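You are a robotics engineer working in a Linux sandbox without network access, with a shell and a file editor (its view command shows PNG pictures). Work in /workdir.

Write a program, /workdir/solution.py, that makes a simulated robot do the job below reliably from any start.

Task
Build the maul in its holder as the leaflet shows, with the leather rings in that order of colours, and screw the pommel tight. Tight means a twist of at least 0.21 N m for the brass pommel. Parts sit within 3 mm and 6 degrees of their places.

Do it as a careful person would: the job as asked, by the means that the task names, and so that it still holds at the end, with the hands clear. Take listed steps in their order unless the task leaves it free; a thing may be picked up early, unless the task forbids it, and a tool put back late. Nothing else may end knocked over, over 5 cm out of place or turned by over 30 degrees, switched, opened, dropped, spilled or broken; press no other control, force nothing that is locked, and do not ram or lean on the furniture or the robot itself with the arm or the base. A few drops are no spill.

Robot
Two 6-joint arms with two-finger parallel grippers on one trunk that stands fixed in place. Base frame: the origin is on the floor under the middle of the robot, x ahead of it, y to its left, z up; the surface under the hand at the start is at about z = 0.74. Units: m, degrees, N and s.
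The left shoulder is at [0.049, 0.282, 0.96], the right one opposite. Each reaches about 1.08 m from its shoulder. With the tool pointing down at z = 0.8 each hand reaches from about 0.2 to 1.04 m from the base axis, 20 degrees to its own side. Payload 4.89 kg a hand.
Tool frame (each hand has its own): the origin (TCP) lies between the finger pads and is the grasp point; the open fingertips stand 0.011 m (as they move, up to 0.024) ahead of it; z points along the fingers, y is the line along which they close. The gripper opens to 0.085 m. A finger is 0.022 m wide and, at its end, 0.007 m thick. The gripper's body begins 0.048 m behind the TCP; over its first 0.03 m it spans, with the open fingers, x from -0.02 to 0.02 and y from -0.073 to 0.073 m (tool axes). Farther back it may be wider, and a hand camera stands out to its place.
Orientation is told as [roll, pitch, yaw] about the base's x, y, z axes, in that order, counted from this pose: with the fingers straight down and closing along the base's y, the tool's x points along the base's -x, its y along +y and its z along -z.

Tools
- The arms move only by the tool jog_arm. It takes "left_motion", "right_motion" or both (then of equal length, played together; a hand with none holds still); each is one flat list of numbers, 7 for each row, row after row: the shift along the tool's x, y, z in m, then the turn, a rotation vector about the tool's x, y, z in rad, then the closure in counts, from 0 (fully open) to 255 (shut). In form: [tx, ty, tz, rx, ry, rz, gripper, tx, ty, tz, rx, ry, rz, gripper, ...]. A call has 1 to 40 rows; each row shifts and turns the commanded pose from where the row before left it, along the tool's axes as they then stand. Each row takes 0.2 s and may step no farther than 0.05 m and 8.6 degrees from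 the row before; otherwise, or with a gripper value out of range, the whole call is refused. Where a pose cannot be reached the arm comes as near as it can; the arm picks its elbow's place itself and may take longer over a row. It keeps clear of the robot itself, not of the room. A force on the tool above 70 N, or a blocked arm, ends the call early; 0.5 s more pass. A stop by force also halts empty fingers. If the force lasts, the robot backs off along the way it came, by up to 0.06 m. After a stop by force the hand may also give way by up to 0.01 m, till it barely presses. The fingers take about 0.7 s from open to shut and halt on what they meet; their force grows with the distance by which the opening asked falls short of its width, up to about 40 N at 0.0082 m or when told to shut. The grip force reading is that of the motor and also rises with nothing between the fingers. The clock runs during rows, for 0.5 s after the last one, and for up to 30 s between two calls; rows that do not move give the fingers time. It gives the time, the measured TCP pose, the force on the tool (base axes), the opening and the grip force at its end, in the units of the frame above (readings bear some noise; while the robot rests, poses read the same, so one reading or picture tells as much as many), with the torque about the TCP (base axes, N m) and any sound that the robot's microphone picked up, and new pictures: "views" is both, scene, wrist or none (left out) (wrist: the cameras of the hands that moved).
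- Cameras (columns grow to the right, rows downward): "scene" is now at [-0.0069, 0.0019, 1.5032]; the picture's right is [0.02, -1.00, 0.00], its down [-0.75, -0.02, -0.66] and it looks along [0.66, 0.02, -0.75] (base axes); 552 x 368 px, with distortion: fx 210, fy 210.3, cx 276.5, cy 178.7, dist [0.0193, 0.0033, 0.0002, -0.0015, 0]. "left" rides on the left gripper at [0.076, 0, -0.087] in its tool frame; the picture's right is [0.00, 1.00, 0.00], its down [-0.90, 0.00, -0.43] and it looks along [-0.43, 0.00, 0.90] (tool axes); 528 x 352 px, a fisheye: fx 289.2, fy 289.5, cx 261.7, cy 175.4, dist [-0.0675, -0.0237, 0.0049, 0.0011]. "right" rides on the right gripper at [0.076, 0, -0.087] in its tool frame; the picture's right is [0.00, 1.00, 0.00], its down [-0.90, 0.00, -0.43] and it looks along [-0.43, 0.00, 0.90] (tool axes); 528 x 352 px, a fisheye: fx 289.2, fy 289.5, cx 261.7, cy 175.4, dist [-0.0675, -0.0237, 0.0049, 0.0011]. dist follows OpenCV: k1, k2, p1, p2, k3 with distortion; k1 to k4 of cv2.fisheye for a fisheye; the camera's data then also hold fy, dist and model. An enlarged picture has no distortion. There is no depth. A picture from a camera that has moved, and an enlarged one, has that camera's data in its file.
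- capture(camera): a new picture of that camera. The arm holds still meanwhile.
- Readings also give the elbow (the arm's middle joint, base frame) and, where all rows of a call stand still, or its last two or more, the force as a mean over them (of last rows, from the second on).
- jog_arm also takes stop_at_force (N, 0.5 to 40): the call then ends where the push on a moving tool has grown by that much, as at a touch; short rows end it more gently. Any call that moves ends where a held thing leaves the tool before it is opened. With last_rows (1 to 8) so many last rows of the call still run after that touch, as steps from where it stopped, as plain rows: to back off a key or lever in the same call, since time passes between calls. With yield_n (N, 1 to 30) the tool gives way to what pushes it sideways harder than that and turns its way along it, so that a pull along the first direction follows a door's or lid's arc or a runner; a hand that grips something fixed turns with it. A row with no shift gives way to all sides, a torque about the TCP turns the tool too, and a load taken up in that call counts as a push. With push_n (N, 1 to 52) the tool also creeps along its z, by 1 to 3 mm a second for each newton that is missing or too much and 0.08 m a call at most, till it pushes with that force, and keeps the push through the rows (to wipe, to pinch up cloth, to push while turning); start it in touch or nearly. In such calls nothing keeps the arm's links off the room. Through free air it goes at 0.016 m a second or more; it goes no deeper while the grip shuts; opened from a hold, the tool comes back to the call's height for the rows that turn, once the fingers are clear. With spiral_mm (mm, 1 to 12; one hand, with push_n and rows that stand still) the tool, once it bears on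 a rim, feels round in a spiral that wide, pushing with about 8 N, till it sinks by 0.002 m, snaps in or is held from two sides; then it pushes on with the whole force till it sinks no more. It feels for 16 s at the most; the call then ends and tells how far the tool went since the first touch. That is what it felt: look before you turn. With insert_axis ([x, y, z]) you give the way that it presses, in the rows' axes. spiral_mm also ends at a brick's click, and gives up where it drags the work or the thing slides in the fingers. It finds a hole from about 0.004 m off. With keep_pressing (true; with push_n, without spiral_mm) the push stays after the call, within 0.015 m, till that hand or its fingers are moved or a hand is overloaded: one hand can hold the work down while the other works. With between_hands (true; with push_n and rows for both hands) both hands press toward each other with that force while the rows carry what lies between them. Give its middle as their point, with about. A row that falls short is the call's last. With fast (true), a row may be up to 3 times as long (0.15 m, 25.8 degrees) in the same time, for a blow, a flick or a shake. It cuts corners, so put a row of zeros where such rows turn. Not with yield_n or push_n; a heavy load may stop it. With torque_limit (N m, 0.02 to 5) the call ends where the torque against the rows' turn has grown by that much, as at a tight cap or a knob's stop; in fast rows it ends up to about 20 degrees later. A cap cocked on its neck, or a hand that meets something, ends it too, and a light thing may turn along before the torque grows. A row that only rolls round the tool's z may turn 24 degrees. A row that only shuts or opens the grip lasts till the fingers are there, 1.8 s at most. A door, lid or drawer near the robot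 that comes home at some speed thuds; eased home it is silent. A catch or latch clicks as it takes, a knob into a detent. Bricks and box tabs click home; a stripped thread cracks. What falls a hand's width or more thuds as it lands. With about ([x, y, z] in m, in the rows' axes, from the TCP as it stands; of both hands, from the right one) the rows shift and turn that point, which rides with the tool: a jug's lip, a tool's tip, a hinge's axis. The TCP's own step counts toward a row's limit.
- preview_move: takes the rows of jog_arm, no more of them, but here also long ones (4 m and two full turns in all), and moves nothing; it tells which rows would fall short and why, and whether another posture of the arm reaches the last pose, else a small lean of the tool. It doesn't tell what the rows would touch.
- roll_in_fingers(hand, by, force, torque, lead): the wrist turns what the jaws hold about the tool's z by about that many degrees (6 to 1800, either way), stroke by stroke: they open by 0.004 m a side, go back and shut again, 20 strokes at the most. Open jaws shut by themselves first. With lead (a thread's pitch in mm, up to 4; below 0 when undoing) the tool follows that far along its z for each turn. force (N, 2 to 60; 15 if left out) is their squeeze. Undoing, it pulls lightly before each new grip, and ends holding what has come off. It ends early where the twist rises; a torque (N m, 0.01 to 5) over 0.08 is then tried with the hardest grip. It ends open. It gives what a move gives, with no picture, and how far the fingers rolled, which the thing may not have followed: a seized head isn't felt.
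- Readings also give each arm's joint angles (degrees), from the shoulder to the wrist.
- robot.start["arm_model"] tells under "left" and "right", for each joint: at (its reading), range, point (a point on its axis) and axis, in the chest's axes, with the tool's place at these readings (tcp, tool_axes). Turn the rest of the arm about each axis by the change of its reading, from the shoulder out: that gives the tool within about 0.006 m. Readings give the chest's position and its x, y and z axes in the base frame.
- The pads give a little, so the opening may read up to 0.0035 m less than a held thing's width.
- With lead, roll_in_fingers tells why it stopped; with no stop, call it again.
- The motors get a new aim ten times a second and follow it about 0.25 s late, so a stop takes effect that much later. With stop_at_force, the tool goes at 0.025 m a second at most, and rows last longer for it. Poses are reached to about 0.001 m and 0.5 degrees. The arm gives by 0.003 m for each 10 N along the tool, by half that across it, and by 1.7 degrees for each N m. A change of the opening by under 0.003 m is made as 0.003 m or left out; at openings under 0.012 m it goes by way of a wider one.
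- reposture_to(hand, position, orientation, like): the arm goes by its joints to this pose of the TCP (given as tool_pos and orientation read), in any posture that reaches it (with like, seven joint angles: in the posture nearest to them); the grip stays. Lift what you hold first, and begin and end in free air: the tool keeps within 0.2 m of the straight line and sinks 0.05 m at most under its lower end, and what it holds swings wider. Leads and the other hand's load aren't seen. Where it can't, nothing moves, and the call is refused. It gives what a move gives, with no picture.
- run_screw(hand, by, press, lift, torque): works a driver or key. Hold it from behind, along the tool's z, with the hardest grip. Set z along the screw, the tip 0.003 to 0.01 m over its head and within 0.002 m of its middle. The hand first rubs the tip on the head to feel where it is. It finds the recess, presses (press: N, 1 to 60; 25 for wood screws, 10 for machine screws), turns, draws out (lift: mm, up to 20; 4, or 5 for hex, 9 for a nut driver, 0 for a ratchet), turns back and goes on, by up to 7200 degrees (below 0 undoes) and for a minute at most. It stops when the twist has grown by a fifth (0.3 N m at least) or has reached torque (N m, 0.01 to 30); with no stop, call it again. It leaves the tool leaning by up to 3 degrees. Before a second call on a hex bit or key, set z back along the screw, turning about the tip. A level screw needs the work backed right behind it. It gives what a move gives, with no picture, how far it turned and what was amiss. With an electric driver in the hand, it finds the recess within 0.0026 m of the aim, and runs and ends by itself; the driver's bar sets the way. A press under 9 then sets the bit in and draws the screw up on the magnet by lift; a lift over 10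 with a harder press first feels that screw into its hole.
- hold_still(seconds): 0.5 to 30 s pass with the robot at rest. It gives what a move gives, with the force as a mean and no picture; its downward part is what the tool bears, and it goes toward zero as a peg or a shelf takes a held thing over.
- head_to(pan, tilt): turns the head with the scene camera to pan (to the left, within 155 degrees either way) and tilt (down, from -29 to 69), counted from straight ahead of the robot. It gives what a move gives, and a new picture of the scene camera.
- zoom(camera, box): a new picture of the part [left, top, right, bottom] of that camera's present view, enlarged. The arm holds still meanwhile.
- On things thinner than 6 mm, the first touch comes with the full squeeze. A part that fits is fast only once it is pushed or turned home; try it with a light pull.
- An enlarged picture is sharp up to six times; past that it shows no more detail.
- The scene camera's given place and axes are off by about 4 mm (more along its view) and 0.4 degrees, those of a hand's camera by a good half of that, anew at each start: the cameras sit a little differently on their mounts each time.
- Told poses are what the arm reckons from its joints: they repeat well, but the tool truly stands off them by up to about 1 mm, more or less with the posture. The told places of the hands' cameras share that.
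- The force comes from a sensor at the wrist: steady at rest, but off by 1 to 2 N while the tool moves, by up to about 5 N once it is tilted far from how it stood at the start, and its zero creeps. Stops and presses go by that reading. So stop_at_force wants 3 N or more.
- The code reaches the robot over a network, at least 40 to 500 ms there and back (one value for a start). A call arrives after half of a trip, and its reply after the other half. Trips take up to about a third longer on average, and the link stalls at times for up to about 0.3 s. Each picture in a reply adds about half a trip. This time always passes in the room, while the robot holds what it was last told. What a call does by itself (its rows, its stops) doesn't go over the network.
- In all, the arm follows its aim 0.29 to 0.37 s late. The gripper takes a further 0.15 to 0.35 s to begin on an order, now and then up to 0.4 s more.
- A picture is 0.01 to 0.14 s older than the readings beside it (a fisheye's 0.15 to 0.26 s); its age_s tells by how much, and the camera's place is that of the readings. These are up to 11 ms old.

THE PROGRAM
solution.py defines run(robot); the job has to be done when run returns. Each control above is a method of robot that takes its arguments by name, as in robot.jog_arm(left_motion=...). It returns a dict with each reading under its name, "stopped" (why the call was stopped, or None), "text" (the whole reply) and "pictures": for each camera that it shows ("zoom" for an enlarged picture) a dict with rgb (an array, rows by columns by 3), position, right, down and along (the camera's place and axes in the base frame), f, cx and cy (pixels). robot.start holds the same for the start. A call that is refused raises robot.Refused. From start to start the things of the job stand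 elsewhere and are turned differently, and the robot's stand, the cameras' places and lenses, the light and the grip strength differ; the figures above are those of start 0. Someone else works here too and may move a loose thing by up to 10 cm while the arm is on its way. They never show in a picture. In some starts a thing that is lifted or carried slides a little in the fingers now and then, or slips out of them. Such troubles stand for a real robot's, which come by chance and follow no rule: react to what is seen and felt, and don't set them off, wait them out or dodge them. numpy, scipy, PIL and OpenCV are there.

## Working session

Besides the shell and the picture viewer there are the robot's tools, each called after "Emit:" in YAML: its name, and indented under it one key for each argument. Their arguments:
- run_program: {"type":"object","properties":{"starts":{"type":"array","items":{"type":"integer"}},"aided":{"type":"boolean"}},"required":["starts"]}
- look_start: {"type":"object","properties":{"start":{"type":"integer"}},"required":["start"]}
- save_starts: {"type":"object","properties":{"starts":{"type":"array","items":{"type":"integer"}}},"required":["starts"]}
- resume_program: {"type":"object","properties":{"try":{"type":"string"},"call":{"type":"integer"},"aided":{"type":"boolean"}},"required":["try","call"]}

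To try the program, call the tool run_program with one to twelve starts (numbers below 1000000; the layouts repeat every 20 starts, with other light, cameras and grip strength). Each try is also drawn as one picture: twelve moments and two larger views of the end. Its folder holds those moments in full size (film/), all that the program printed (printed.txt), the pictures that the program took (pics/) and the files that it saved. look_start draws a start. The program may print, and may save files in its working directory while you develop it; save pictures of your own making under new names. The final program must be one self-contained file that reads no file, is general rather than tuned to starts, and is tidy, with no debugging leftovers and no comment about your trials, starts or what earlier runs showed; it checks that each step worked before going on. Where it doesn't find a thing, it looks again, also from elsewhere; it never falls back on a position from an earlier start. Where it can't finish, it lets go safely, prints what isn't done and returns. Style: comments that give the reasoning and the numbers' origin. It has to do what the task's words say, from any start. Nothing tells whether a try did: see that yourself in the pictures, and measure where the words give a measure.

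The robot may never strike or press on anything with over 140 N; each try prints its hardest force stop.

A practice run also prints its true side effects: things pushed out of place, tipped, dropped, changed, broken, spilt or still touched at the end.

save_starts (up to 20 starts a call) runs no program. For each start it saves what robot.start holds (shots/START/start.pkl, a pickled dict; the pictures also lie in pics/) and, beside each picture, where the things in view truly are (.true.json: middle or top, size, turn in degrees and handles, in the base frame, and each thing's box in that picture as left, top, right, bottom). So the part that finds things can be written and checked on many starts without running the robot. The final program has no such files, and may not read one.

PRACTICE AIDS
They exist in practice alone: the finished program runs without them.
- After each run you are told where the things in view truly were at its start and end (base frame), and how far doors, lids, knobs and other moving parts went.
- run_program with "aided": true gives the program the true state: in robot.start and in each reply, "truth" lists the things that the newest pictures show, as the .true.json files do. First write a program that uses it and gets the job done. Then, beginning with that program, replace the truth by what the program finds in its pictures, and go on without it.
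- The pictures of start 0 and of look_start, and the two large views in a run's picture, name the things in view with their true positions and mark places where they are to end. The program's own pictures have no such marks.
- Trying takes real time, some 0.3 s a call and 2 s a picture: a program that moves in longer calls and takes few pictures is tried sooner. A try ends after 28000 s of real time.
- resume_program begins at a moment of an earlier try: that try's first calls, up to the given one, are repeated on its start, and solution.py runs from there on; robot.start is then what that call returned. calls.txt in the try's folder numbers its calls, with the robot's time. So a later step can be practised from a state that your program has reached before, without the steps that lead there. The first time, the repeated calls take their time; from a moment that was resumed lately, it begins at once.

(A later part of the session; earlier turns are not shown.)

```bash
cd /workdir; ls -la . src dev runs | head -100; cat src/a_head.py src/b_shapes.py
```

```text
.:
total 60
drwxr-xr-x  8 agent agent  4096 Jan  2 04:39 .
drwxr-xr-x 22 root  root   4096 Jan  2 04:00 ..
drwxr-xr-x  2 agent agent  4096 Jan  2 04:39 dev
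drwxr-xr-x  2 agent agent  4096 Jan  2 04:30 pics
drwxr-xr-x 23 agent agent  4096 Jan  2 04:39 runs
drwxr-xr-x 22 agent agent  4096 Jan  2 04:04 shots
-rw-r--r--  1 agent agent 27124 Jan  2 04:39 solution.py
drwxr-xr-x  2 agent agent  4096 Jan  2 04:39 src
drwxr-xr-x  3 agent agent  4096 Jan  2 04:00 start0

dev:
total 76
drwxr-xr-x 2 agent agent 4096 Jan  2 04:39 .
drwxr-xr-x 8 agent agent 4096 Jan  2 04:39 ..
-rw-r--r-- 1 agent agent  925 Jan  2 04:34 cal.pkl
-rw-r--r-- 1 agent agent 1641 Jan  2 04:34 cal1.py
-rw-r--r-- 1 agent agent 2039 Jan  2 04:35 cal2.py
-rw-r--r-- 1 agent agent 1957 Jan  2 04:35 cal3.py
-rw-r--r-- 1 agent agent  553 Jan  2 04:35 calf.pkl
-rw-r--r-- 1 agent agent 2379 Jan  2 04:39 dbg.py
-rw-r--r-- 1 agent agent 1140 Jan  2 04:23 e1.py
-rw-r--r-- 1 agent agent 1394 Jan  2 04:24 e2.py
-rw-r--r-- 1 agent agent 1018 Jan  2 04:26 e3.py
-rw-r--r-- 1 agent agent  490 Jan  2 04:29 e4.py
-rw-r--r-- 1 agent agent 1690 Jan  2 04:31 e5.py
-rw-r--r-- 1 agent agent 2046 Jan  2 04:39 e6.py
-rw-r--r-- 1 agent agent 3616 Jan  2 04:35 fit0.py
-rw-r--r-- 1 agent agent  612 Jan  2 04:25 geo.py
-rw-r--r-- 1 agent agent 3061 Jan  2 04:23 lib0.py
-rw-r--r-- 1 agent agent 3332 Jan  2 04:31 lib1.py
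-rw-r--r-- 1 agent agent 1000 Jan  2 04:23 mont.py

runs:
total 92
drwxr-xr-x 23 agent agent 4096 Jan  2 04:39 .
drwxr-xr-x  8 agent agent 4096 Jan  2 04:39 ..
drwxr-xr-x  3 agent agent 4096 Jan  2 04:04 002_start1
drwxr-xr-x  4 agent agent 4096 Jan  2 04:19 003_start0
drwxr-xr-x  4 agent agent 4096 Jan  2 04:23 004_start0
drwxr-xr-x  4 agent agent 4096 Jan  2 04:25 005_start0
drwxr-xr-x  4 agent agent 4096 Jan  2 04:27 006_start0
drwxr-xr-x  4 agent agent 4096 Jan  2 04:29 007_start0
drwxr-xr-x  4 agent agent 4096 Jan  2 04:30 007_start1
drwxr-xr-x  4 agent agent 4096 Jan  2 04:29 007_start12
drwxr-xr-x  4 agent agent 4096 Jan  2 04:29 007_start13
drwxr-xr-x  4 agent agent 4096 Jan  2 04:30 007_start15
drwxr-xr-x  4 agent agent 4096 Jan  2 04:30 007_start17
drwxr-xr-x  4 agent agent 4096 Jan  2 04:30 007_start18
drwxr-xr-x  4 agent agent 4096 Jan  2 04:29 007_start2
drwxr-xr-x  4 agent agent 4096 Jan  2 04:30 007_start3
drwxr-xr-x  4 agent agent 4096 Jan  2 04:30 007_start5
drwxr-xr-x  4 agent agent 4096 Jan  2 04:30 007_start7
drwxr-xr-x  4 agent agent 4096 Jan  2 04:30 007_start9
drwxr-xr-x  4 agent agent 4096 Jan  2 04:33 008_start0
drwxr-xr-x  4 agent agent 4096 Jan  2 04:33 008_start13
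drwxr-xr-x  4 agent agent 4096 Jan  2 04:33 008_start9
drwxr-xr-x  4 agent agent 4096 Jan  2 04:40 009_start0

src:
total 40
drwxr-xr-x 2 agent agent 4096 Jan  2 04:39 .
drwxr-xr-x 8 agent agent 4096 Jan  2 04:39 ..
-rw-r--r-- 1 agent agent 2735 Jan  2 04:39 a_head.py
-rw-r--r-- 1 agent agent 2602 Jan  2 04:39 b_shapes.py
-rw-r--r-- 1 agent agent 8417 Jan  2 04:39 c_vision.py
-rw-r--r-- 1 agent agent 8945 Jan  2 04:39 d_arm.py
"""Build the stacked leather maul in its holder and screw the pommel tight.

The head camera finds the parts and whatever stands around them. A hand camera then measures
each part before it is gripped. The fits are close (0.4 mm a side), so each part is lined up by
comparing it with the rod, or the rod with the socket, within the same picture: errors of the
cameras' and the arms' told places cancel that way. Parts are led down to their seats, not dropped.

Lengths are in m and angles in degrees. A hand's pose is [x, y, z, yaw, tilt]; at a positive tilt
the fingers lean towards the yaw's direction and the camera hangs underneath.
"""
import itertools
from dataclasses import dataclass

import cv2
import numpy as np
from scipy import ndimage
from scipy.optimize import least_squares
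from scipy.spatial.transform import Rotation

# ---- The kit, measured in close-up pictures ----------------------------------------------------
TABLE = 0.74                                  # from the robot's data; refined at each part
PLATE_SIDE, PLATE_HEIGHT = 0.110, 0.012       # the holder's wooden plate
SOCKET_WIDTH, SOCKET_DEPTH, SOCKET_FLATS = 0.072, 0.011, 0.0368
FOOT_FLATS, FOOT_HEIGHT = 0.036, 0.012        # the rod's hexagonal brass foot
ROD_WIDTH, ROD_LENGTH, BORE = 0.010, 0.199, 0.0108
PITCH = 1.5                                   # mm, of the M10 thread
RING_HEIGHT = 0.0107
SIZE = {                                      # width, height
    "rod": (0.0416, ROD_LENGTH), "head": (0.054, 0.062), "ferrule": (0.039, 0.012),
    "black": (0.031, RING_HEIGHT), "brown": (0.034, RING_HEIGHT), "red": (0.036, RING_HEIGHT),
    "blue": (0.037, RING_HEIGHT), "pommel": (0.032, 0.024)}
# Steps 3 to 11 of the leaflet, from the bottom up. Step 2 is the rod, step 12 the pommel.
STACK = ["head", "ferrule", "black", "brown", "brown", "red", "blue", "red", "brown", "brown", "black"]

X, Y, Z = np.eye(3)


class Trouble(Exception):
    """A step did not work out; the caller may try it again."""


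def turn(axis, degrees):
    return Rotation.from_rotvec(np.radians(degrees) * np.asarray(axis, float)).as_matrix()


def angle_between(a, b):
    return np.degrees(Rotation.from_matrix(a.T @ b).magnitude())


def unit(v):
    return v / (np.linalg.norm(v, axis=-1, keepdims=True) + 1e-12)


def span(a, b):
    """Distance of two places as seen from above."""
    return float(np.hypot(a[0] - b[0], a[1] - b[1]))


def tool_axes(yaw, tilt, roll=0.0):
    return turn(Z, yaw) @ turn(Y, -tilt) @ turn(X, roll) @ np.diag([-1.0, 1.0, -1.0])


def fingertip(width):
    """How far the tips stand ahead of the TCP: they swing on links of 57 mm, 11 mm ahead when open."""
    return np.sqrt(0.05715 ** 2 - (width / 2 - 0.0056) ** 2) - 0.0327


# ---- Shapes: what a thing's edges are, about the middle of its underside -------------------------
def circle(width, z, n=48):
    a = np.linspace(0, 2 * np.pi, n + 1)
    return np.stack([width / 2 * np.cos(a), width / 2 * np.sin(a), np.full(n + 1, z)], 1)


def hexagon(flats, z):
    return circle(flats * 2 / np.sqrt(3), z, 6) @ turn(Z, 30).T


def lathe(*profile):
    return np.vstack([circle(width, z) for width, z in profile])


def block(xs, ys, zs):
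    return np.array(list(itertools.product(xs, ys, zs)), float)


@dataclass
class Shape:
    body: np.ndarray = None      # points whose hull gives the outline
    lines: tuple = ()            # further edges, on a face that looks up
    hollow: np.ndarray = None    # points whose hull holds no usable edges


def bored(kind, chamfer=0.0):
    width, height = SIZE[kind]
    rims = [circle(BORE, height)] + ([circle(width - 2 * chamfer, height)] if chamfer > 0.002 else [])
    return Shape(lathe((width, 0), (width, height - chamfer), (width - 2 * chamfer, height)), tuple(rims))


SHAPE = {kind: bored(kind) for kind in ("black", "brown", "red", "blue")}
SHAPE["head"] = bored("head", 0.0025)
SHAPE["ferrule"] = bored("ferrule", 0.001)
SHAPE["pommel"] = Shape(lathe((0.0315, 0), (0.0315, 0.016), (0.028, 0.0205), (0.020, 0.0232), (0.008, 0.024)))
SHAPE["rod"] = Shape(np.vstack([hexagon(FOOT_FLATS, 0), hexagon(FOOT_FLATS, FOOT_HEIGHT)]),
                     hollow=lathe((0.015, FOOT_HEIGHT), (0.022, ROD_LENGTH)))
SOCKET = Shape(lathe((SOCKET_WIDTH, 0), (SOCKET_WIDTH, SOCKET_DEPTH)), (hexagon(SOCKET_FLATS, SOCKET_DEPTH),))


def rod_end(length):
    """So much of the rod's chamfered end, about the middle of its tip."""
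    return Shape(lathe((0.008, 0), (0.0098, -0.001), (0.0098, -length)), (circle(0.008, 0),),
                 hollow=lathe((0.012, -length), (0.012, -length - 0.001)))


def pad_edges(width):
    """The edges of the finger pads that a hand's own camera sees against the room (tool axes).

    A pad is 22 mm wide and 6.5 mm thick, and its corners are rounded by 5 mm.
    """
    tip, lines = fingertip(width), []
    for side in (1, -1):
        inner, outer = side * width / 2, side * (width / 2 + 0.0065)
        lines += [[[0.005, inner, tip], [-0.005, inner, tip]],
                  [[-0.011, inner, tip - 0.007], [-0.011, inner, tip - 0.030]],
                  [[0.0101, inner + side * 0.001, tip - 0.0022], [0.0101, outer - side * 0.0005, tip - 0.0022]],
                  [[0.011, outer, tip - 0.0055], [0.011, outer, tip - 0.009]]]
    return Shape(lines=tuple(np.array(line) for line in lines))
```

```bash
cd /workdir; cat src/c_vision.py src/d_arm.py
```

```text
# ---- Measuring in pictures ----------------------------------------------------------------------
class View:
    """A picture with its camera; `axes` holds right, down and along as rows."""

    def __init__(self, picture):
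        self.rgb, self.position = picture["rgb"], np.array(picture["position"], float)
        u, _, v = np.linalg.svd([picture["right"], picture["down"], picture["along"]])
        self.axes = u @ v
        self.focal = np.array([picture["f"], picture.get("fy", picture["f"])])
        self.centre = np.array([picture["cx"], picture["cy"]])
        self.size = np.array(self.rgb.shape[1::-1])
        self.fisheye, self.dist = picture.get("model") == "fisheye", picture.get("dist")
        # Scaled by the bright parts, so that one threshold for edges suits any light.
        self.image = self.rgb.astype(np.float32) / np.float32(np.percentile(self.rgb, 85) + 10)

    def project(self, points):
        q = (points - self.position) @ self.axes.T
        flat = q[..., :2] / np.maximum(q[..., 2:], 1e-3)
        if self.dist is not None:
            r = np.linalg.norm(flat, axis=-1, keepdims=True) + 1e-9
            t = np.arctan(r) if self.fisheye else r
            flat = flat * t * (1 + self.dist[0] * t ** 2 + self.dist[1] * t ** 4) / r
        return self.centre + self.focal * flat

    def shows(self, pixels, margin=3):
        return np.all((pixels >= margin) & (pixels <= self.size - 1 - margin), axis=-1)

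    def pixel_size(self, point):
        return float((point - self.position) @ self.axes[2] / self.focal[0])

    def at_height(self, point, z):
        """The place at height z that shows at the same pixel as the point."""
        return self.position + (point - self.position) * (z - self.position[2]) / (point[2] - self.position[2])

    def across(self, point):
        """The level direction that lies across the line of sight to a point."""
        return unit(np.cross(Z, point - self.position))

    def cover(self, solids, margin=0):
        """Mask of the pixels that these convex solids (each a set of points) take up."""
        mask = np.zeros(self.rgb.shape[:2], np.uint8)
        for solid in solids:
            hull = cv2.convexHull(np.clip(self.project(solid), -1e4, 1e4).round().astype(np.int32))
            cv2.fillConvexPoly(mask, hull, 1)
            if margin:
                cv2.polylines(mask, [hull], True, 1, 2 * margin)
        return mask > 0


def sample(image, pixels):
    flat = pixels.astype(np.float32).reshape(len(pixels), -1, 2)
    values = cv2.remap(image, flat[..., 0], flat[..., 1], cv2.INTER_LINEAR, borderMode=cv2.BORDER_REPLICATE)
    return values.reshape(pixels.shape[:-1] + image.shape[2:])


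def edge_points(view, shape, place, axes, hidden):
    """Points on the shape's visible edges, in its own axes, and the edges' normals in the picture."""
    lines = []
    if shape.body is not None:
        hull = cv2.convexHull(view.project(place + shape.body @ axes.T).astype(np.float32), returnPoints=False)
        lines.append(shape.body[np.append(hull, hull[0])])
    if shape.body is None or (view.position - place) @ axes[:, 2] > shape.body[:, 2].max() + 0.005:
        lines += shape.lines
    drawn = [view.project(place + line @ axes.T) for line in lines]
    lengths = [np.append(0, np.cumsum(np.linalg.norm(np.diff(d, axis=0), axis=1))) for d in drawn]
    spacing = sum(length[-1] for length in lengths) / 200
    points, normals = [], []
    for line, pixels, length in zip(lines, drawn, lengths):
        at = np.arange(spacing / 2, length[-1], spacing)
        piece = np.searchsorted(length, at) - 1
        points.append(np.stack([np.interp(at, length, line[:, k]) for k in range(3)], 1))
        normals.append(unit(pixels[piece + 1] - pixels[piece])[:, ::-1] * [1, -1])
    points, normals = np.vstack(points), np.vstack(normals)
    pixels = view.project(place + points @ axes.T)
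    keep = view.shows(pixels)
    solids = list(hidden) + ([] if shape.hollow is None else [place + shape.hollow @ axes.T])
    column, row = pixels[keep].round().astype(int).T
    keep[keep] = ~view.cover(solids, 2)[row, column]
    return points[keep], normals[keep]


def nearest_edges(smooth, pixels, normals, reach):
    """For each pixel the clearest step in colour along its normal: how far off, and how clear (0 to 1)."""
    offsets = np.arange(-reach - 1.5, reach + 1.6, 0.5)
    beside = normals[:, None, None, ::-1] * [1, -1] * np.arange(-2, 3)[:, None]
    profile = sample(smooth, pixels[:, None, None] + normals[:, None, None] * offsets[:, None, None] + beside).mean(2)
    slope = np.linalg.norm(profile[:, 3:] - profile[:, :-3], axis=2) / 1.5
    offsets = offsets[2:-2][:slope.shape[1] - 2] + 0.25
    before, here, after = slope[:, :-2], slope[:, 1:-1], slope[:, 2:]
    peaks = (here > before) & (here >= after)
    best = np.argmax(peaks * here * np.exp(-(offsets / reach) ** 2), 1)
    before, here, after, found = (a[np.arange(len(best)), best] for a in (before, here, after, peaks))
    between = 0.25 * (before - after) / np.minimum(before - 2 * here + after, -1e-9)
    # Grain gives slopes up to about 0.01 a pixel; a real edge has 0.04 or more.
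    return offsets[best] + found * between, found * np.clip((here - 0.008) / 0.03, 0, 1)


@dataclass
class Fit:
    place: np.ndarray
    axes: np.ndarray
    support: float       # the share of the shape's visible edges that the picture bears out


def locate(view, shape, place, axes, shifts, turns=(), hidden=()):
    """Fit a shape to the edges in a picture, beginning at a guessed place and attitude.

    `shifts` and `turns` list (direction, how far the guess may be off). The first two shifts and
    the first turn are searched on a grid; then all are refined by robust least squares.
    """
    reach = np.array([r for _, r in [*shifts, *turns]], float)
    shift_axes = np.array([a for a, _ in shifts])
    turn_axes = np.array([a for a, _ in turns]).reshape(-1, 3)

    def posed(x):
        x = x * reach
        return place + x[:len(shifts)] @ shift_axes, turn(x[len(shifts):] @ turn_axes, 1) @ axes

    def drawn(x, points):
        p, a = posed(x)
        return view.project(p + points @ a.T)

    pixel = view.pixel_size(place)
    step = max(1.5, reach[:2].max() / pixel / 22)
    blurred = cv2.GaussianBlur(view.image, (0, 0), 0.7 * step)
    slopes = [cv2.Sobel(blurred, cv2.CV_32F, *d) * np.float32(step / 8) for d in ((1, 0), (0, 1))]
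    ticks = [np.linspace(-1, 1, 2 * int(np.ceil(r / pixel / step)) + 1) for r in reach[:2]]
    grid = np.array(list(itertools.product(*ticks)))
    sweep = 0
    if turns:
        lever = np.linalg.norm(np.vstack([shape.body] if shape.body is not None else shape.lines), axis=1).mean()
        sweep = min(8, int(np.radians(reach[len(shifts)]) * lever / pixel / step / 2))
    x, best = np.zeros(len(reach)), -1.0
    for share in np.arange(-sweep, sweep + 1) / max(sweep, 1):
        trial = np.zeros(len(reach))
        trial[len(shifts):len(shifts) + 1] = share
        p, a = posed(trial)
        points, normals = (v[::2] for v in edge_points(view, shape, p, a, hidden))
        if len(points) < 8:
            continue
        pixels = view.project(p + ((grid * reach[:2]) @ shift_axes[:2])[:, None] + points @ a.T)
        along = sum(sample(s, pixels) * n[:, None] for s, n in zip(slopes, normals.T))
        # The square root lets many faint edges count for more than a few strong ones of other things.
        score = (np.sqrt(np.minimum(np.linalg.norm(along, axis=2), 0.25)) * view.shows(pixels)).mean(1)
        if score.max() > best:
            best, trial[:2] = score.max(), grid[score.argmax()]
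            x = trial
    smooth = cv2.GaussianBlur(view.image, (0, 0), 0.9)
    for search in (2 * step + 2, step + 2, 3, 2.5):
        points, normals = edge_points(view, shape, *posed(x), hidden)
        if len(points) < 16:
            return Fit(place, axes, 0.0)
        pixels = drawn(x, points)
        offsets, clear = nearest_edges(smooth, pixels, normals, np.ceil(search))

        def misfit(x):
            return np.sum((drawn(x, points) - pixels) * normals, 1) - offsets

        x = least_squares(lambda x: np.append(clear * misfit(x), 2 * x), x, loss="soft_l1",
                          f_scale=max(0.5, search / 8), max_nfev=20).x
    close = np.abs(misfit(x)) < max(1.2, 0.00025 / pixel)
    return Fit(*posed(x), float(np.mean(close * (clear > 0.2))))


# ---- An arm with its hand and camera --------------------------------------------------------------
class Link:
    """The line to the robot; it keeps the newest readings."""

    def __init__(self, robot):
        self.robot, self.readings = robot, dict(robot.start)

    def call(self, tool, **arguments):
        try:
            reply = getattr(self.robot, tool)(**arguments)
        except self.robot.Refused as refusal:
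            raise Trouble(f"{tool} was refused: {refusal}") from None
        self.readings.update(reply)
        return reply

    def zoom(self, name, camera, points, least):
        """An enlarged picture round the points; `least` is the width in pixels of the sharpest one."""
        pixels = camera.project(np.asarray(points))
        half = np.minimum(np.maximum(np.ptp(pixels, axis=0), least) / 2, camera.size / 2)
        middle = np.clip((pixels.min(0) + pixels.max(0)) / 2, half, camera.size - half)
        box = [int(round(v)) for v in (*(middle - half), *(middle + half))]
        return View(self.call("zoom", camera=name, box=box)["pictures"]["zoom"])


def stations(poses, step):
    """Poses along straight lines, no farther apart than `step` and 8 degrees (a row may turn 8.6)."""
    for a, b in zip(poses, poses[1:]):
        n = max(1, int(np.ceil(max(np.linalg.norm((b - a)[:3]) / step, np.linalg.norm((b - a)[3:]) / 8))))
        yield from (a + (b - a) * k / n for k in range(1, n + 1))


class Arm:
    def __init__(self, link, name):
        self.link, self.name, self.side = link, name, 1 if name == "left" else -1
        self.closure, self.aim_axes = 0, self.axes
        self.camera = View(link.readings["pictures"][name])
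        self.mount = (self.camera.position - self.position) @ self.axes, self.camera.axes @ self.axes
        self.camera_error = np.zeros(3)           # in the camera's own axes
        model = link.readings["arm_model"][name]
        chest, chest_axes = np.array(link.readings["chest position"]), np.array(link.readings["chest axes"])
        self.real = [k for k, axis in enumerate(model["axis"]) if any(axis)]    # one entry is a blank
        self.rest, self.limits = (np.array(model[key])[self.real] for key in ("at", "range"))
        self.pivots = chest + np.array(model["point"])[self.real] @ chest_axes
        self.hinges = unit(np.array(model["axis"])[self.real] @ chest_axes)
        self.rest_tool = self.position, self.axes

    def reading(self, key):
        return np.array(self.link.readings[f"{self.name}_{key}"], float)

    @property
    def position(self):
        return self.reading("tool_pos")

    @property
    def axes(self):
        roll, pitch, yaw = self.reading("orientation")
        return tool_axes(yaw, -pitch, roll)

    @property
    def pose(self):
        _, pitch, yaw = self.reading("orientation")
        return np.array([*self.position, yaw, -pitch])

    @property
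    def opening(self):
        return float(self.reading("grip_width"))

    @property
    def joints(self):
        return self.reading("joint angles")[self.real]

    def chain(self, joints):
        """The joints' pivots and axes and the tool's place and axes, for these joint angles."""
        steps = Rotation.from_rotvec(np.radians(joints - self.rest)[:, None] * self.hinges).as_matrix()
        turned, moved, pivots, hinges = np.eye(3), np.zeros(3), [], []
        for pivot, hinge, step in zip(self.pivots, self.hinges, steps):
            pivots.append(turned @ pivot + moved)
            hinges.append(turned @ hinge)
            turned, moved = turned @ step, moved + turned @ (pivot - step @ pivot)
        return np.array(pivots), np.array(hinges), turned @ self.rest_tool[0] + moved, turned @ self.rest_tool[1]

    def solve(self, pose, joints):
        """Joint angles for a pose, by Newton steps from the given ones; None if it is out of easy reach."""
        goal = tool_axes(*pose[3:])
        for _ in range(25):
            pivots, hinges, position, axes = self.chain(joints)
            error = np.append(pose[:3] - position, Rotation.from_matrix(goal @ axes.T).as_rotvec())
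            if np.abs(error).max() < 5e-4:
                # Keep off the stops, a stretched elbow and a straight wrist: the arm loses its way there.
                inside = np.all((joints > self.limits[:, 0] + 6) & (joints < self.limits[:, 1] - 6))
                return joints if inside and joints[2] > 14 and 20 < joints[4] < 160 else None
            jacobian = np.hstack([np.cross(hinges, position - pivots), hinges]).T
            step = np.degrees(np.linalg.solve(jacobian.T @ jacobian + 1e-5 * np.eye(6), jacobian.T @ error))
            joints = joints + step * min(1, 25 / np.abs(step).max())
        return None

    def jog(self, rows, **options):
        """Play rows of shifts and turns, and two still ones so that the arm is at rest for a picture."""
        rows = [[*row, self.closure] for row in [*rows, np.zeros(6), np.zeros(6)]]
        for first in range(0, len(rows), 40):
            motion = [float(v) for row in rows[first:first + 40] for v in row]
            reply = self.link.call("jog_arm", **{f"{self.name}_motion": motion}, **options)
            if reply["stopped"]:
                break
        # Rows count from the commanded attitude, which is not told: it is tracked, and drawn
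        # towards the readings, or set to them after the arm has been stopped or turned aside.
        off = Rotation.from_matrix(self.aim_axes.T @ self.axes).as_rotvec(degrees=True)
        self.aim_axes = self.aim_axes @ turn(off, 1.0 if np.linalg.norm(off) > 0.7 else 0.25)
        return reply["stopped"]

    def follow(self, poses, step=0.03, **options):
        """Move through the poses along straight lines, and make sure that the last was reached."""
        rows, position = [], self.position
        for pose in stations([self.pose, *poses], step):
            axes = tool_axes(*pose[3:])
            rows.append([*(pose[:3] - position) @ self.aim_axes,
                         *Rotation.from_matrix(self.aim_axes.T @ axes).as_rotvec()])
            position, self.aim_axes = pose[:3], axes
        stopped = self.jog(rows, **options)
        if stopped or np.linalg.norm(self.position - position) > 0.005:
            raise Trouble(f"the {self.name} arm fell short: {stopped or 'out of reach'}")

    def shift_to(self, goal, step=0.01, **options):
        """Move straight to a place without turning; gives the reason if that was cut short."""
        way = goal - self.position
        n = max(1, int(np.ceil(np.linalg.norm(way) / step)))
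        return self.jog([[*way @ self.aim_axes / n, 0, 0, 0]] * n, **options)

    def set_opening(self, width):
        self.closure = int(np.clip(round(255 * (1 - width / 0.085)), 0, 255))
        return self.jog([np.zeros(6)] * 4)

    def look(self, points):
        """An enlarged picture of these points by the hand's camera, with its place corrected."""
        self.camera.position = self.position + self.axes @ self.mount[0]
        self.camera.axes = self.mount[1] @ self.axes.T
        view = self.link.zoom(self.name, self.camera, points, 88)      # 528 / 6: sharp up to six times
        view.position = view.position + self.camera_error @ view.axes
        return view

    def fingers(self):
        """The two fingers, pads and links, as solids that hide things in a picture."""
        width, tip = self.opening, fingertip(self.opening)
        solids = []
        for side in (1, -1):
            inner = side * width / 2
            solids += [block((-0.012, 0.012), (inner, inner + side * 0.008), (tip + 0.001, tip - 0.04)),
                       block((-0.009, 0.009), (inner, inner + side * 0.015), (tip - 0.005, tip - 0.04)),
                       block((-0.018, 0.018), (inner, inner + side * 0.035), (tip - 0.036, -0.09))]
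        return [self.position + solid @ self.axes.T for solid in solids]

    def calibrate(self):
        """Find the camera's true place from where it sees the finger pads, at two openings."""
        errors = []
        for width in (0.065, 0.035):
            self.set_opening(width)
            shape = pad_edges(self.opening)
            corners = block((-0.02, 0.02), (-width / 2 - 0.014, width / 2 + 0.014), (-0.012, 0.03))
            view = self.look(self.position + corners @ self.axes.T)
            sight = unit(self.position + self.axes[:, 2] * 0.015 - view.position)
            level = self.axes[:, 1]
            fit = locate(view, shape, self.position, self.axes,
                         [(level, 0.007), (np.cross(sight, level), 0.007), (sight, 0.008)], [(sight, 0.3)])
            if fit.support > 0.55:
                errors.append(view.axes @ (self.position - fit.place))
        if len(errors) < 2 or np.linalg.norm(errors[0] - errors[1]) > 0.0015:
            raise Trouble(f"the {self.name} camera did not make out its fingers")
        self.camera_error = self.camera_error + np.mean(errors, axis=0)
```

```bash
cd /workdir; cat dev/dbg.py dev/e6.py dev/mont.py; ls runs/009_start0 runs/009_start0/*/ | head -80
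```

```text
# ======== development only ========
import pickle, os, time
np.set_printoptions(precision=2, suppress=True, linewidth=160)
_locate = locate; _N=[0]; _LOG=[]; _QUIET=[False]
def _name(shape):
    for k,v in SHAPE.items():
        if v is shape: return k
    return 'socket' if shape is SOCKET else 'pads' if shape.body is None else 'other'
def overlay(view, shape, fit, hidden, place=None, axes=None):
    im=np.ascontiguousarray(view.rgb[...,::-1]).copy()
    for p,a,col in ((place,axes,(255,0,255)),(fit.place,fit.axes,(0,255,0))):
        if p is None: continue
        pts,_=edge_points(view,shape,p,a,hidden)
        for u in view.project(p+pts@a.T)[::(4 if col[0] else 1)]: cv2.circle(im,tuple(int(round(x*8)) for x in u),7,col,-1,shift=3)
    return im
def locate(view, shape, place, axes, shifts, turns=(), hidden=()):
    fit=_locate(view, shape, place, axes, shifts, turns, hidden)
    if view.focal[0]>0 and view.position[2]<1.4:
        _N[0]+=1; n=_name(shape)
        print(f'   fit{_N[0]:03d} {n} sup {fit.support:.2f} at',fit.place*1000,'d',(fit.place-place)*1000,'rot',Rotation.from_matrix(fit.axes@axes.T).as_rotvec(degrees=True))
        cv2.imwrite(f'fit{_N[0]:03d}_{n}.jpg',overlay(view,shape,fit,hidden,place,axes),[cv2.IMWRITE_JPEG_QUALITY,88])
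        v=dict(view.__dict__); v.pop('image'); v['rgb']=cv2.imencode('.png',v['rgb'])[1]
        with open('fits.pkl','ab') as f: pickle.dump((_N[0],n,v,dict(shape.__dict__),place,axes,shifts,turns,list(hidden),dict(fit.__dict__)),f)
    return fit
_call=Link.call; _C=[0]
def _logged(self, tool, **kw):
    r=_call(self, tool, **kw); _C[0]+=1
    if tool not in('zoom','capture'):
        h='left' if 'left_motion' in kw or kw.get('hand')=='left' else 'right'
        extra={k:v for k,v in kw.items() if 'motion' not in k}
        known=('time_s','left','right','chest','head pan','truth')
        more=[l for l in r['text'].split('\n') if not l.startswith(known)]
        print(f"#{_C[0]} {r.get('time_s')} {tool[:4]} {h[0]}",np.array(r[h+'_tool_pos'])*1000,r[h+'_orientation'],'F',r.get(h+'_mean force',r[h+'_wrist_force']),'T',r[h+'_ft_torque'],'w',r[h+'_grip_width'],r[h+'_finger_force'],extra or '',r['stopped'] or '',more or '')
    return r
Link.call=_logged
def truth(link,name):
    t=link.readings['truth']; t=t['things'] if isinstance(t,dict) else t
    return [x for x in t if name in x['name']]
def P(p,yaw,tilt): return np.array([*p,yaw,tilt],float)
def hexyaw(a): return (np.degrees(np.arctan2(a[1,0],a[0,0]))+30)%60-30
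def run(robot):
    L=Link(robot); l,r=Arm(L,'left'),Arm(L,'right')
    rod=np.array(truth(L,'rod')[0]['centre']); rod[2]=TABLE
    H=np.array([0.65,0.03,0.752])
    for a in (l,r):
        a.follow([P([0.52,a.side*0.44,1.12],0,0)]); a.calibrate(); print(a.camera_error*1000)
    a=l
    a.follow([P(H+[0.02,0,0.25],0,0)])
    v=a.look(H+SOCKET.body*1.3)
    s=locate(v,SOCKET,H,np.eye(3),[(X,.012),(Y,.012),(Z,.003)],[(Z,30)]); H=s.place
    a.set_opening(0.04)
    a.follow([P(rod+[0,0,0.25],0,0)])
    v=a.look(rod+lathe((0.07,0),(0.07,0.012)))
    f=locate(v,SHAPE['rod'],rod,np.eye(3),[(X,.012),(Y,.012),(Z,.002)],[(Z,30)])
    tip=f.place+Z*ROD_LENGTH
    v=a.look(tip+lathe((0.025,0),(0.025,-0.03)))
    t=locate(v,rod_end(0.03),tip,np.eye(3),[(X,.003),(Y,.003),(Z,.002)])
    a.follow([P(f.place+Z*(ROD_LENGTH-0.02),0,0)],step=0.02,stop_at_force=8)
    a.set_opening(0)
    inhand=(f.place-a.position)@a.axes; inax=a.axes.T@f.axes
    a.shift_to(a.position+Z*0.08,0.02)
    dyaw=(hexyaw(s.axes)-hexyaw(f.axes)+30)%60-30
    Q=tool_axes(dyaw,0)
    a.follow([P(H+Z*0.08-Q@inhand,dyaw,0),P(H+Z*0.022-Q@inhand,dyaw,0)])
    for k in range(3):
        v=a.look(H+SOCKET.body*1.15)
        f=locate(v,SHAPE['rod'],a.position+a.axes@inhand,a.axes@inax,[(X,.005),(Y,.005),(Z,.005)],[(Z,4)])
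        inhand=(f.place-a.position)@a.axes; inax=a.axes.T@f.axes
        s=locate(v,Shape(SOCKET.body),H,s.axes,[(X,.003),(Y,.003),(Z,.001)],hidden=[f.place+SHAPE['rod'].body*1.1@f.axes.T,f.place+SHAPE['rod'].hollow@f.axes.T]+a.fingers())
        off=s.place-f.place; print('off',off*1000,hexyaw(f.axes),hexyaw(s.axes))
        a.shift_to(a.position+[off[0],off[1],-0.003])
    z0=a.position[2]
    a.shift_to(a.position+Z*(off[2]+0.003-0.003),0.001,stop_at_force=4)
    print('sank',z0-a.position[2],off[2])
    a.set_opening(0.03)
    a.shift_to(a.position+Z*0.08)
    L.call('capture',camera='scene'); print(truth(L,'rod'))
import sys, cv2, numpy as np, os
def mont(files, out, cols=3, size=528):
    ims=[]
    for f in files:
        im=cv2.imread(f) if isinstance(f,str) else f
        s=size/max(im.shape[:2]); im=cv2.resize(im,None,fx=s,fy=s,interpolation=cv2.INTER_AREA if s<1 else cv2.INTER_CUBIC)
        ims.append(im)
        if isinstance(f,str): cv2.putText(im,os.path.basename(f)[:-4],(4,16),0,0.5,(0,255,255),1)
    rows=[]
    for k in range(0,len(ims),cols):
        r=ims[k:k+cols]; H=max(i.shape[0] for i in r)
        c=np.zeros((H,size*cols,3),np.uint8)
        for j,i in enumerate(r): c[:i.shape[0],j*size:j*size+i.shape[1]]=i
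        rows.append(c)
    cv2.imwrite(out,np.vstack(rows))
if __name__=='__main__':
    run=sys.argv[1]; cols=int(sys.argv[2]); size=int(sys.argv[3])
    import glob
    d=glob.glob(f'/workdir/runs/{run}*')[0]
    fs=[]
    for a in sys.argv[4:]: fs+=sorted(glob.glob(f'{d}/pics/{a}*.png')) or sorted(glob.glob(f'{d}/{a}*.png'))
    mont(fs,'/workdir/pics/v.png',cols,size)
runs/009_start0:
calls.txt
film
film.png
fit001_pads.jpg
fit002_pads.jpg
fit003_pads.jpg
fit004_pads.jpg
fit005_socket.jpg
fit006_rod.jpg
fit007_other.jpg
fit008_rod.jpg
fit009_other.jpg
fit010_rod.jpg
fit011_other.jpg
fit012_rod.jpg
fit013_other.jpg
fits.pkl
pics
printed.txt
solution.py

runs/009_start0/film/:
00_0s.png
01_5s.png
02_11s.png
03_16s.png
04_23s.png
05_30s.png
06_30s.png
07_37s.png
08_42s.png
09_48s.png
10_51s.png
11_51s.png

runs/009_start0/pics/:
000_left.json
000_left.png
000_right.json
000_right.png
000_scene.json
000_scene.png
004_zoom.json
004_zoom.png
006_zoom.json
006_zoom.png
010_zoom.json
010_zoom.png
012_zoom.json
012_zoom.png
015_zoom.json
015_zoom.png
019_zoom.json
019_zoom.png
020_zoom.json
020_zoom.png
027_zoom.json
027_zoom.png
029_zoom.json
029_zoom.png
031_zoom.json
031_zoom.png
038_scene.json
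038_scene.png
```

```bash
cd /workdir; sed -i "s/or sorted(glob.glob(f'{d}\/{a}\*.png'))/or sorted(glob.glob(f'{d}\/{a}*.png')) or sorted(glob.glob(f'{d}\/{a}*.jpg'))/" dev/mont.py; python3 dev/mont.py 009 3 500 fit005 fit006 fit007 fit008 fit009 fit012; cat runs/009_start0/printed.txt | cut -c1-220
```

```text
#1 2.7 jog_ l [ 520.4  440.1 1120.6] [-0.1, -0.1, 0.2] F [0.15, -0.08, 0.8] T [0.05, 0.04, 0.0] w 0.0851 0.0   
#2 5.2 jog_ l [ 520.5  440.  1120.6] [-0.1, -0.1, 0.2] F [0.43, -0.4, 0.74] T [0.07, 0.04, 0.0] w 0.0651 0.0   
   fit001 pads sup 0.99 at [ 517.68  440.04 1121.17] d [-2.82  0.04  0.57] rot [ 0.08  0.   -0.11]
#4 8.0 jog_ l [ 520.5  440.  1120.6] [-0.1, -0.1, 0.2] F [0.4, -0.4, 0.68] T [0.07, 0.05, -0.01] w 0.0352 0.0   
   fit002 pads sup 0.98 at [ 517.64  440.04 1121.39] d [-2.86  0.04  0.79] rot [ 0.05  0.   -0.07]
[-0.05  2.27  1.84]
#6 10.8 jog_ r [ 519.7 -440.4 1119.7] [-0.2, -0.1, 0.1] F [-0.63, -0.37, -0.1] T [0.07, -0.06, 0.0] w 0.0851 0.0   
#7 13.1 jog_ r [ 519.8 -440.3 1119.6] [-0.2, -0.1, 0.1] F [-0.35, -0.28, -0.18] T [0.1, -0.01, 0.01] w 0.0651 0.1   
   fit003 pads sup 1.00 at [ 519.26 -439.51 1121.65] d [-0.54  0.79  2.05] rot [ 0.07  0.   -0.1 ]
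#9 15.7 jog_ r [ 519.8 -440.3 1119.6] [-0.2, -0.1, 0.1] F [-0.39, -0.28, -0.18] T [0.09, -0.05, 0.01] w 0.0352 0.1   
   fit004 pads sup 1.00 at [ 519.33 -439.49 1121.51] d [-0.47  0.81  1.91] rot [ 0.08  0.   -0.11]
[-0.79 -0.4   2.01]
#11 20.3 jog_ l [ 669.3   29.3 1001. ] [0.1, 0.1, -0.3] F [1.27, -0.37, 0.21] T [-0.07, 0.18, 0.0] w 0.0352 0.1   
   fit005 socket sup 0.96 at [650.93  30.89 752.2 ] d [0.93 0.89 0.2 ] rot [0.   0.   0.04]
#13 23.1 jog_ l [ 669.3   29.5 1001.2] [0.1, 0.1, -0.3] F [1.22, 0.49, -0.24] T [-0.09, 0.17, 0.0] w 0.0405 0.0   
#14 25.0 jog_ l [670.7 141.6 990.2] [-0.1, 0.1, 0.2] F [0.62, -0.4, 0.28] T [0.09, 0.09, 0.0] w 0.0405 0.0   
   fit006 rod sup 0.86 at [673.38 141.02 741.72] d [2.38 0.02 1.72] rot [ 0.    0.   27.56]
   fit007 other sup 0.81 at [669.86 141.18 941.05] d [-3.52  0.17  0.33] rot [0. 0. 0.]
#17 29.8 jog_ l [673.  141.3 920.5] [-0.1, 0.1, 0.1] F [0.4, -0.78, 0.97] T [0.11, 0.09, 0.01] w 0.0405 0.0 {'stop_at_force': 8}  
#18 32.3 jog_ l [673.  141.3 920.5] [-0.1, 0.1, 0.2] F [0.51, -0.73, 1.04] T [0.1, 0.06, 0.01] w 0.0099 39.6   
#19 34.2 jog_ l [ 673.   141.5 1000.5] [-0.1, 0.1, 0.1] F [0.11, -0.71, -1.82] T [0.12, 0.04, -0.01] w 0.0099 39.3   
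#20 36.5 jog_ l [650.8  31.3 952.9] [0.2, 0.1, -27.5] F [1.0, -0.22, -2.27] T [0.04, 0.07, 0.01] w 0.0099 39.8   
   fit008 rod sup 1.00 at [649.71  32.73 773.72] d [-1.73  1.03 -0.4 ] rot [ 0.    0.   -0.03]
   fit009 other sup 0.97 at [651.07  30.54 752.22] d [ 0.13 -0.35  0.01] rot [0. 0. 0.]
off [  1.36  -2.19 -21.51] -0.17442834807996732 0.03733965465228195
#22 38.2 jog_ l [651.8  28.4 949.8] [0.2, 0.1, -27.5] F [0.6, -0.29, -1.72] T [0.05, 0.03, 0.0] w 0.0099 39.8   
   fit010 rod sup 0.99 at [650.56  29.95 770.84] d [-0.15  0.12  0.21] rot [-0.    0.   -0.07]
   fit011 other sup 0.95 at [650.87  30.61 751.97] d [-0.06 -0.28 -0.24] rot [0. 0. 0.]
off [  0.31   0.67 -18.87] -0.24395568444307258 0.03733965465228195
#24 40.0 jog_ l [651.9  29.4 946.5] [0.2, 0.1, -27.5] F [0.66, -0.26, -1.85] T [0.02, 0.11, 0.01] w 0.0099 39.4   
   fit012 rod sup 0.98 at [650.62  30.62 767.22] d [-0.04 -0.32 -0.32] rot [-0.   -0.    0.01]
   fit013 other sup 0.97 at [650.86  30.2  751.85] d [-0.07 -0.69 -0.36] rot [0. 0. 0.]
off [  0.25  -0.43 -15.37] -0.23460206104616788 0.03733965465228195
#26 41.7 jog_ l [652.1  28.5 943.8] [0.2, 0.1, -27.5] F [0.79, 0.13, -1.19] T [-0.04, 0.12, 0.01] w 0.0099 40.3   
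#27 45.4 jog_ l [652.3  28.8 932.6] [0.2, 0.1, -27.5] F [1.2, 0.1, -1.4] T [-0.03, 0.18, 0.01] w 0.0099 40.3 {'stop_at_force': 4} stopped in row 15 (left hand): the force on the tool changed by as much as was asked; the 
sank 0.011199999999999988 -0.01537148442061298
#28 47.7 jog_ l [652.3  28.7 932.7] [0.2, 0.1, -27.5] F [1.23, 0.08, 0.7] T [0.0, 0.19, 0.02] w 0.0299 0.0   
#29 50.4 jog_ l [ 652.3   29.1 1012.8] [0.2, 0.1, -27.5] F [0.72, -0.33, 0.36] T [0.06, 0.12, -0.02] w 0.0299 0.0   
[{'name': 'core rod', 'centre': [0.65, 0.03, 0.852], 'size': [0.042, 0.036, 0.199], 'yaw': -30.0, 'tilt': 0, 'foot_top_z': [0.752, 0.951]}]
```

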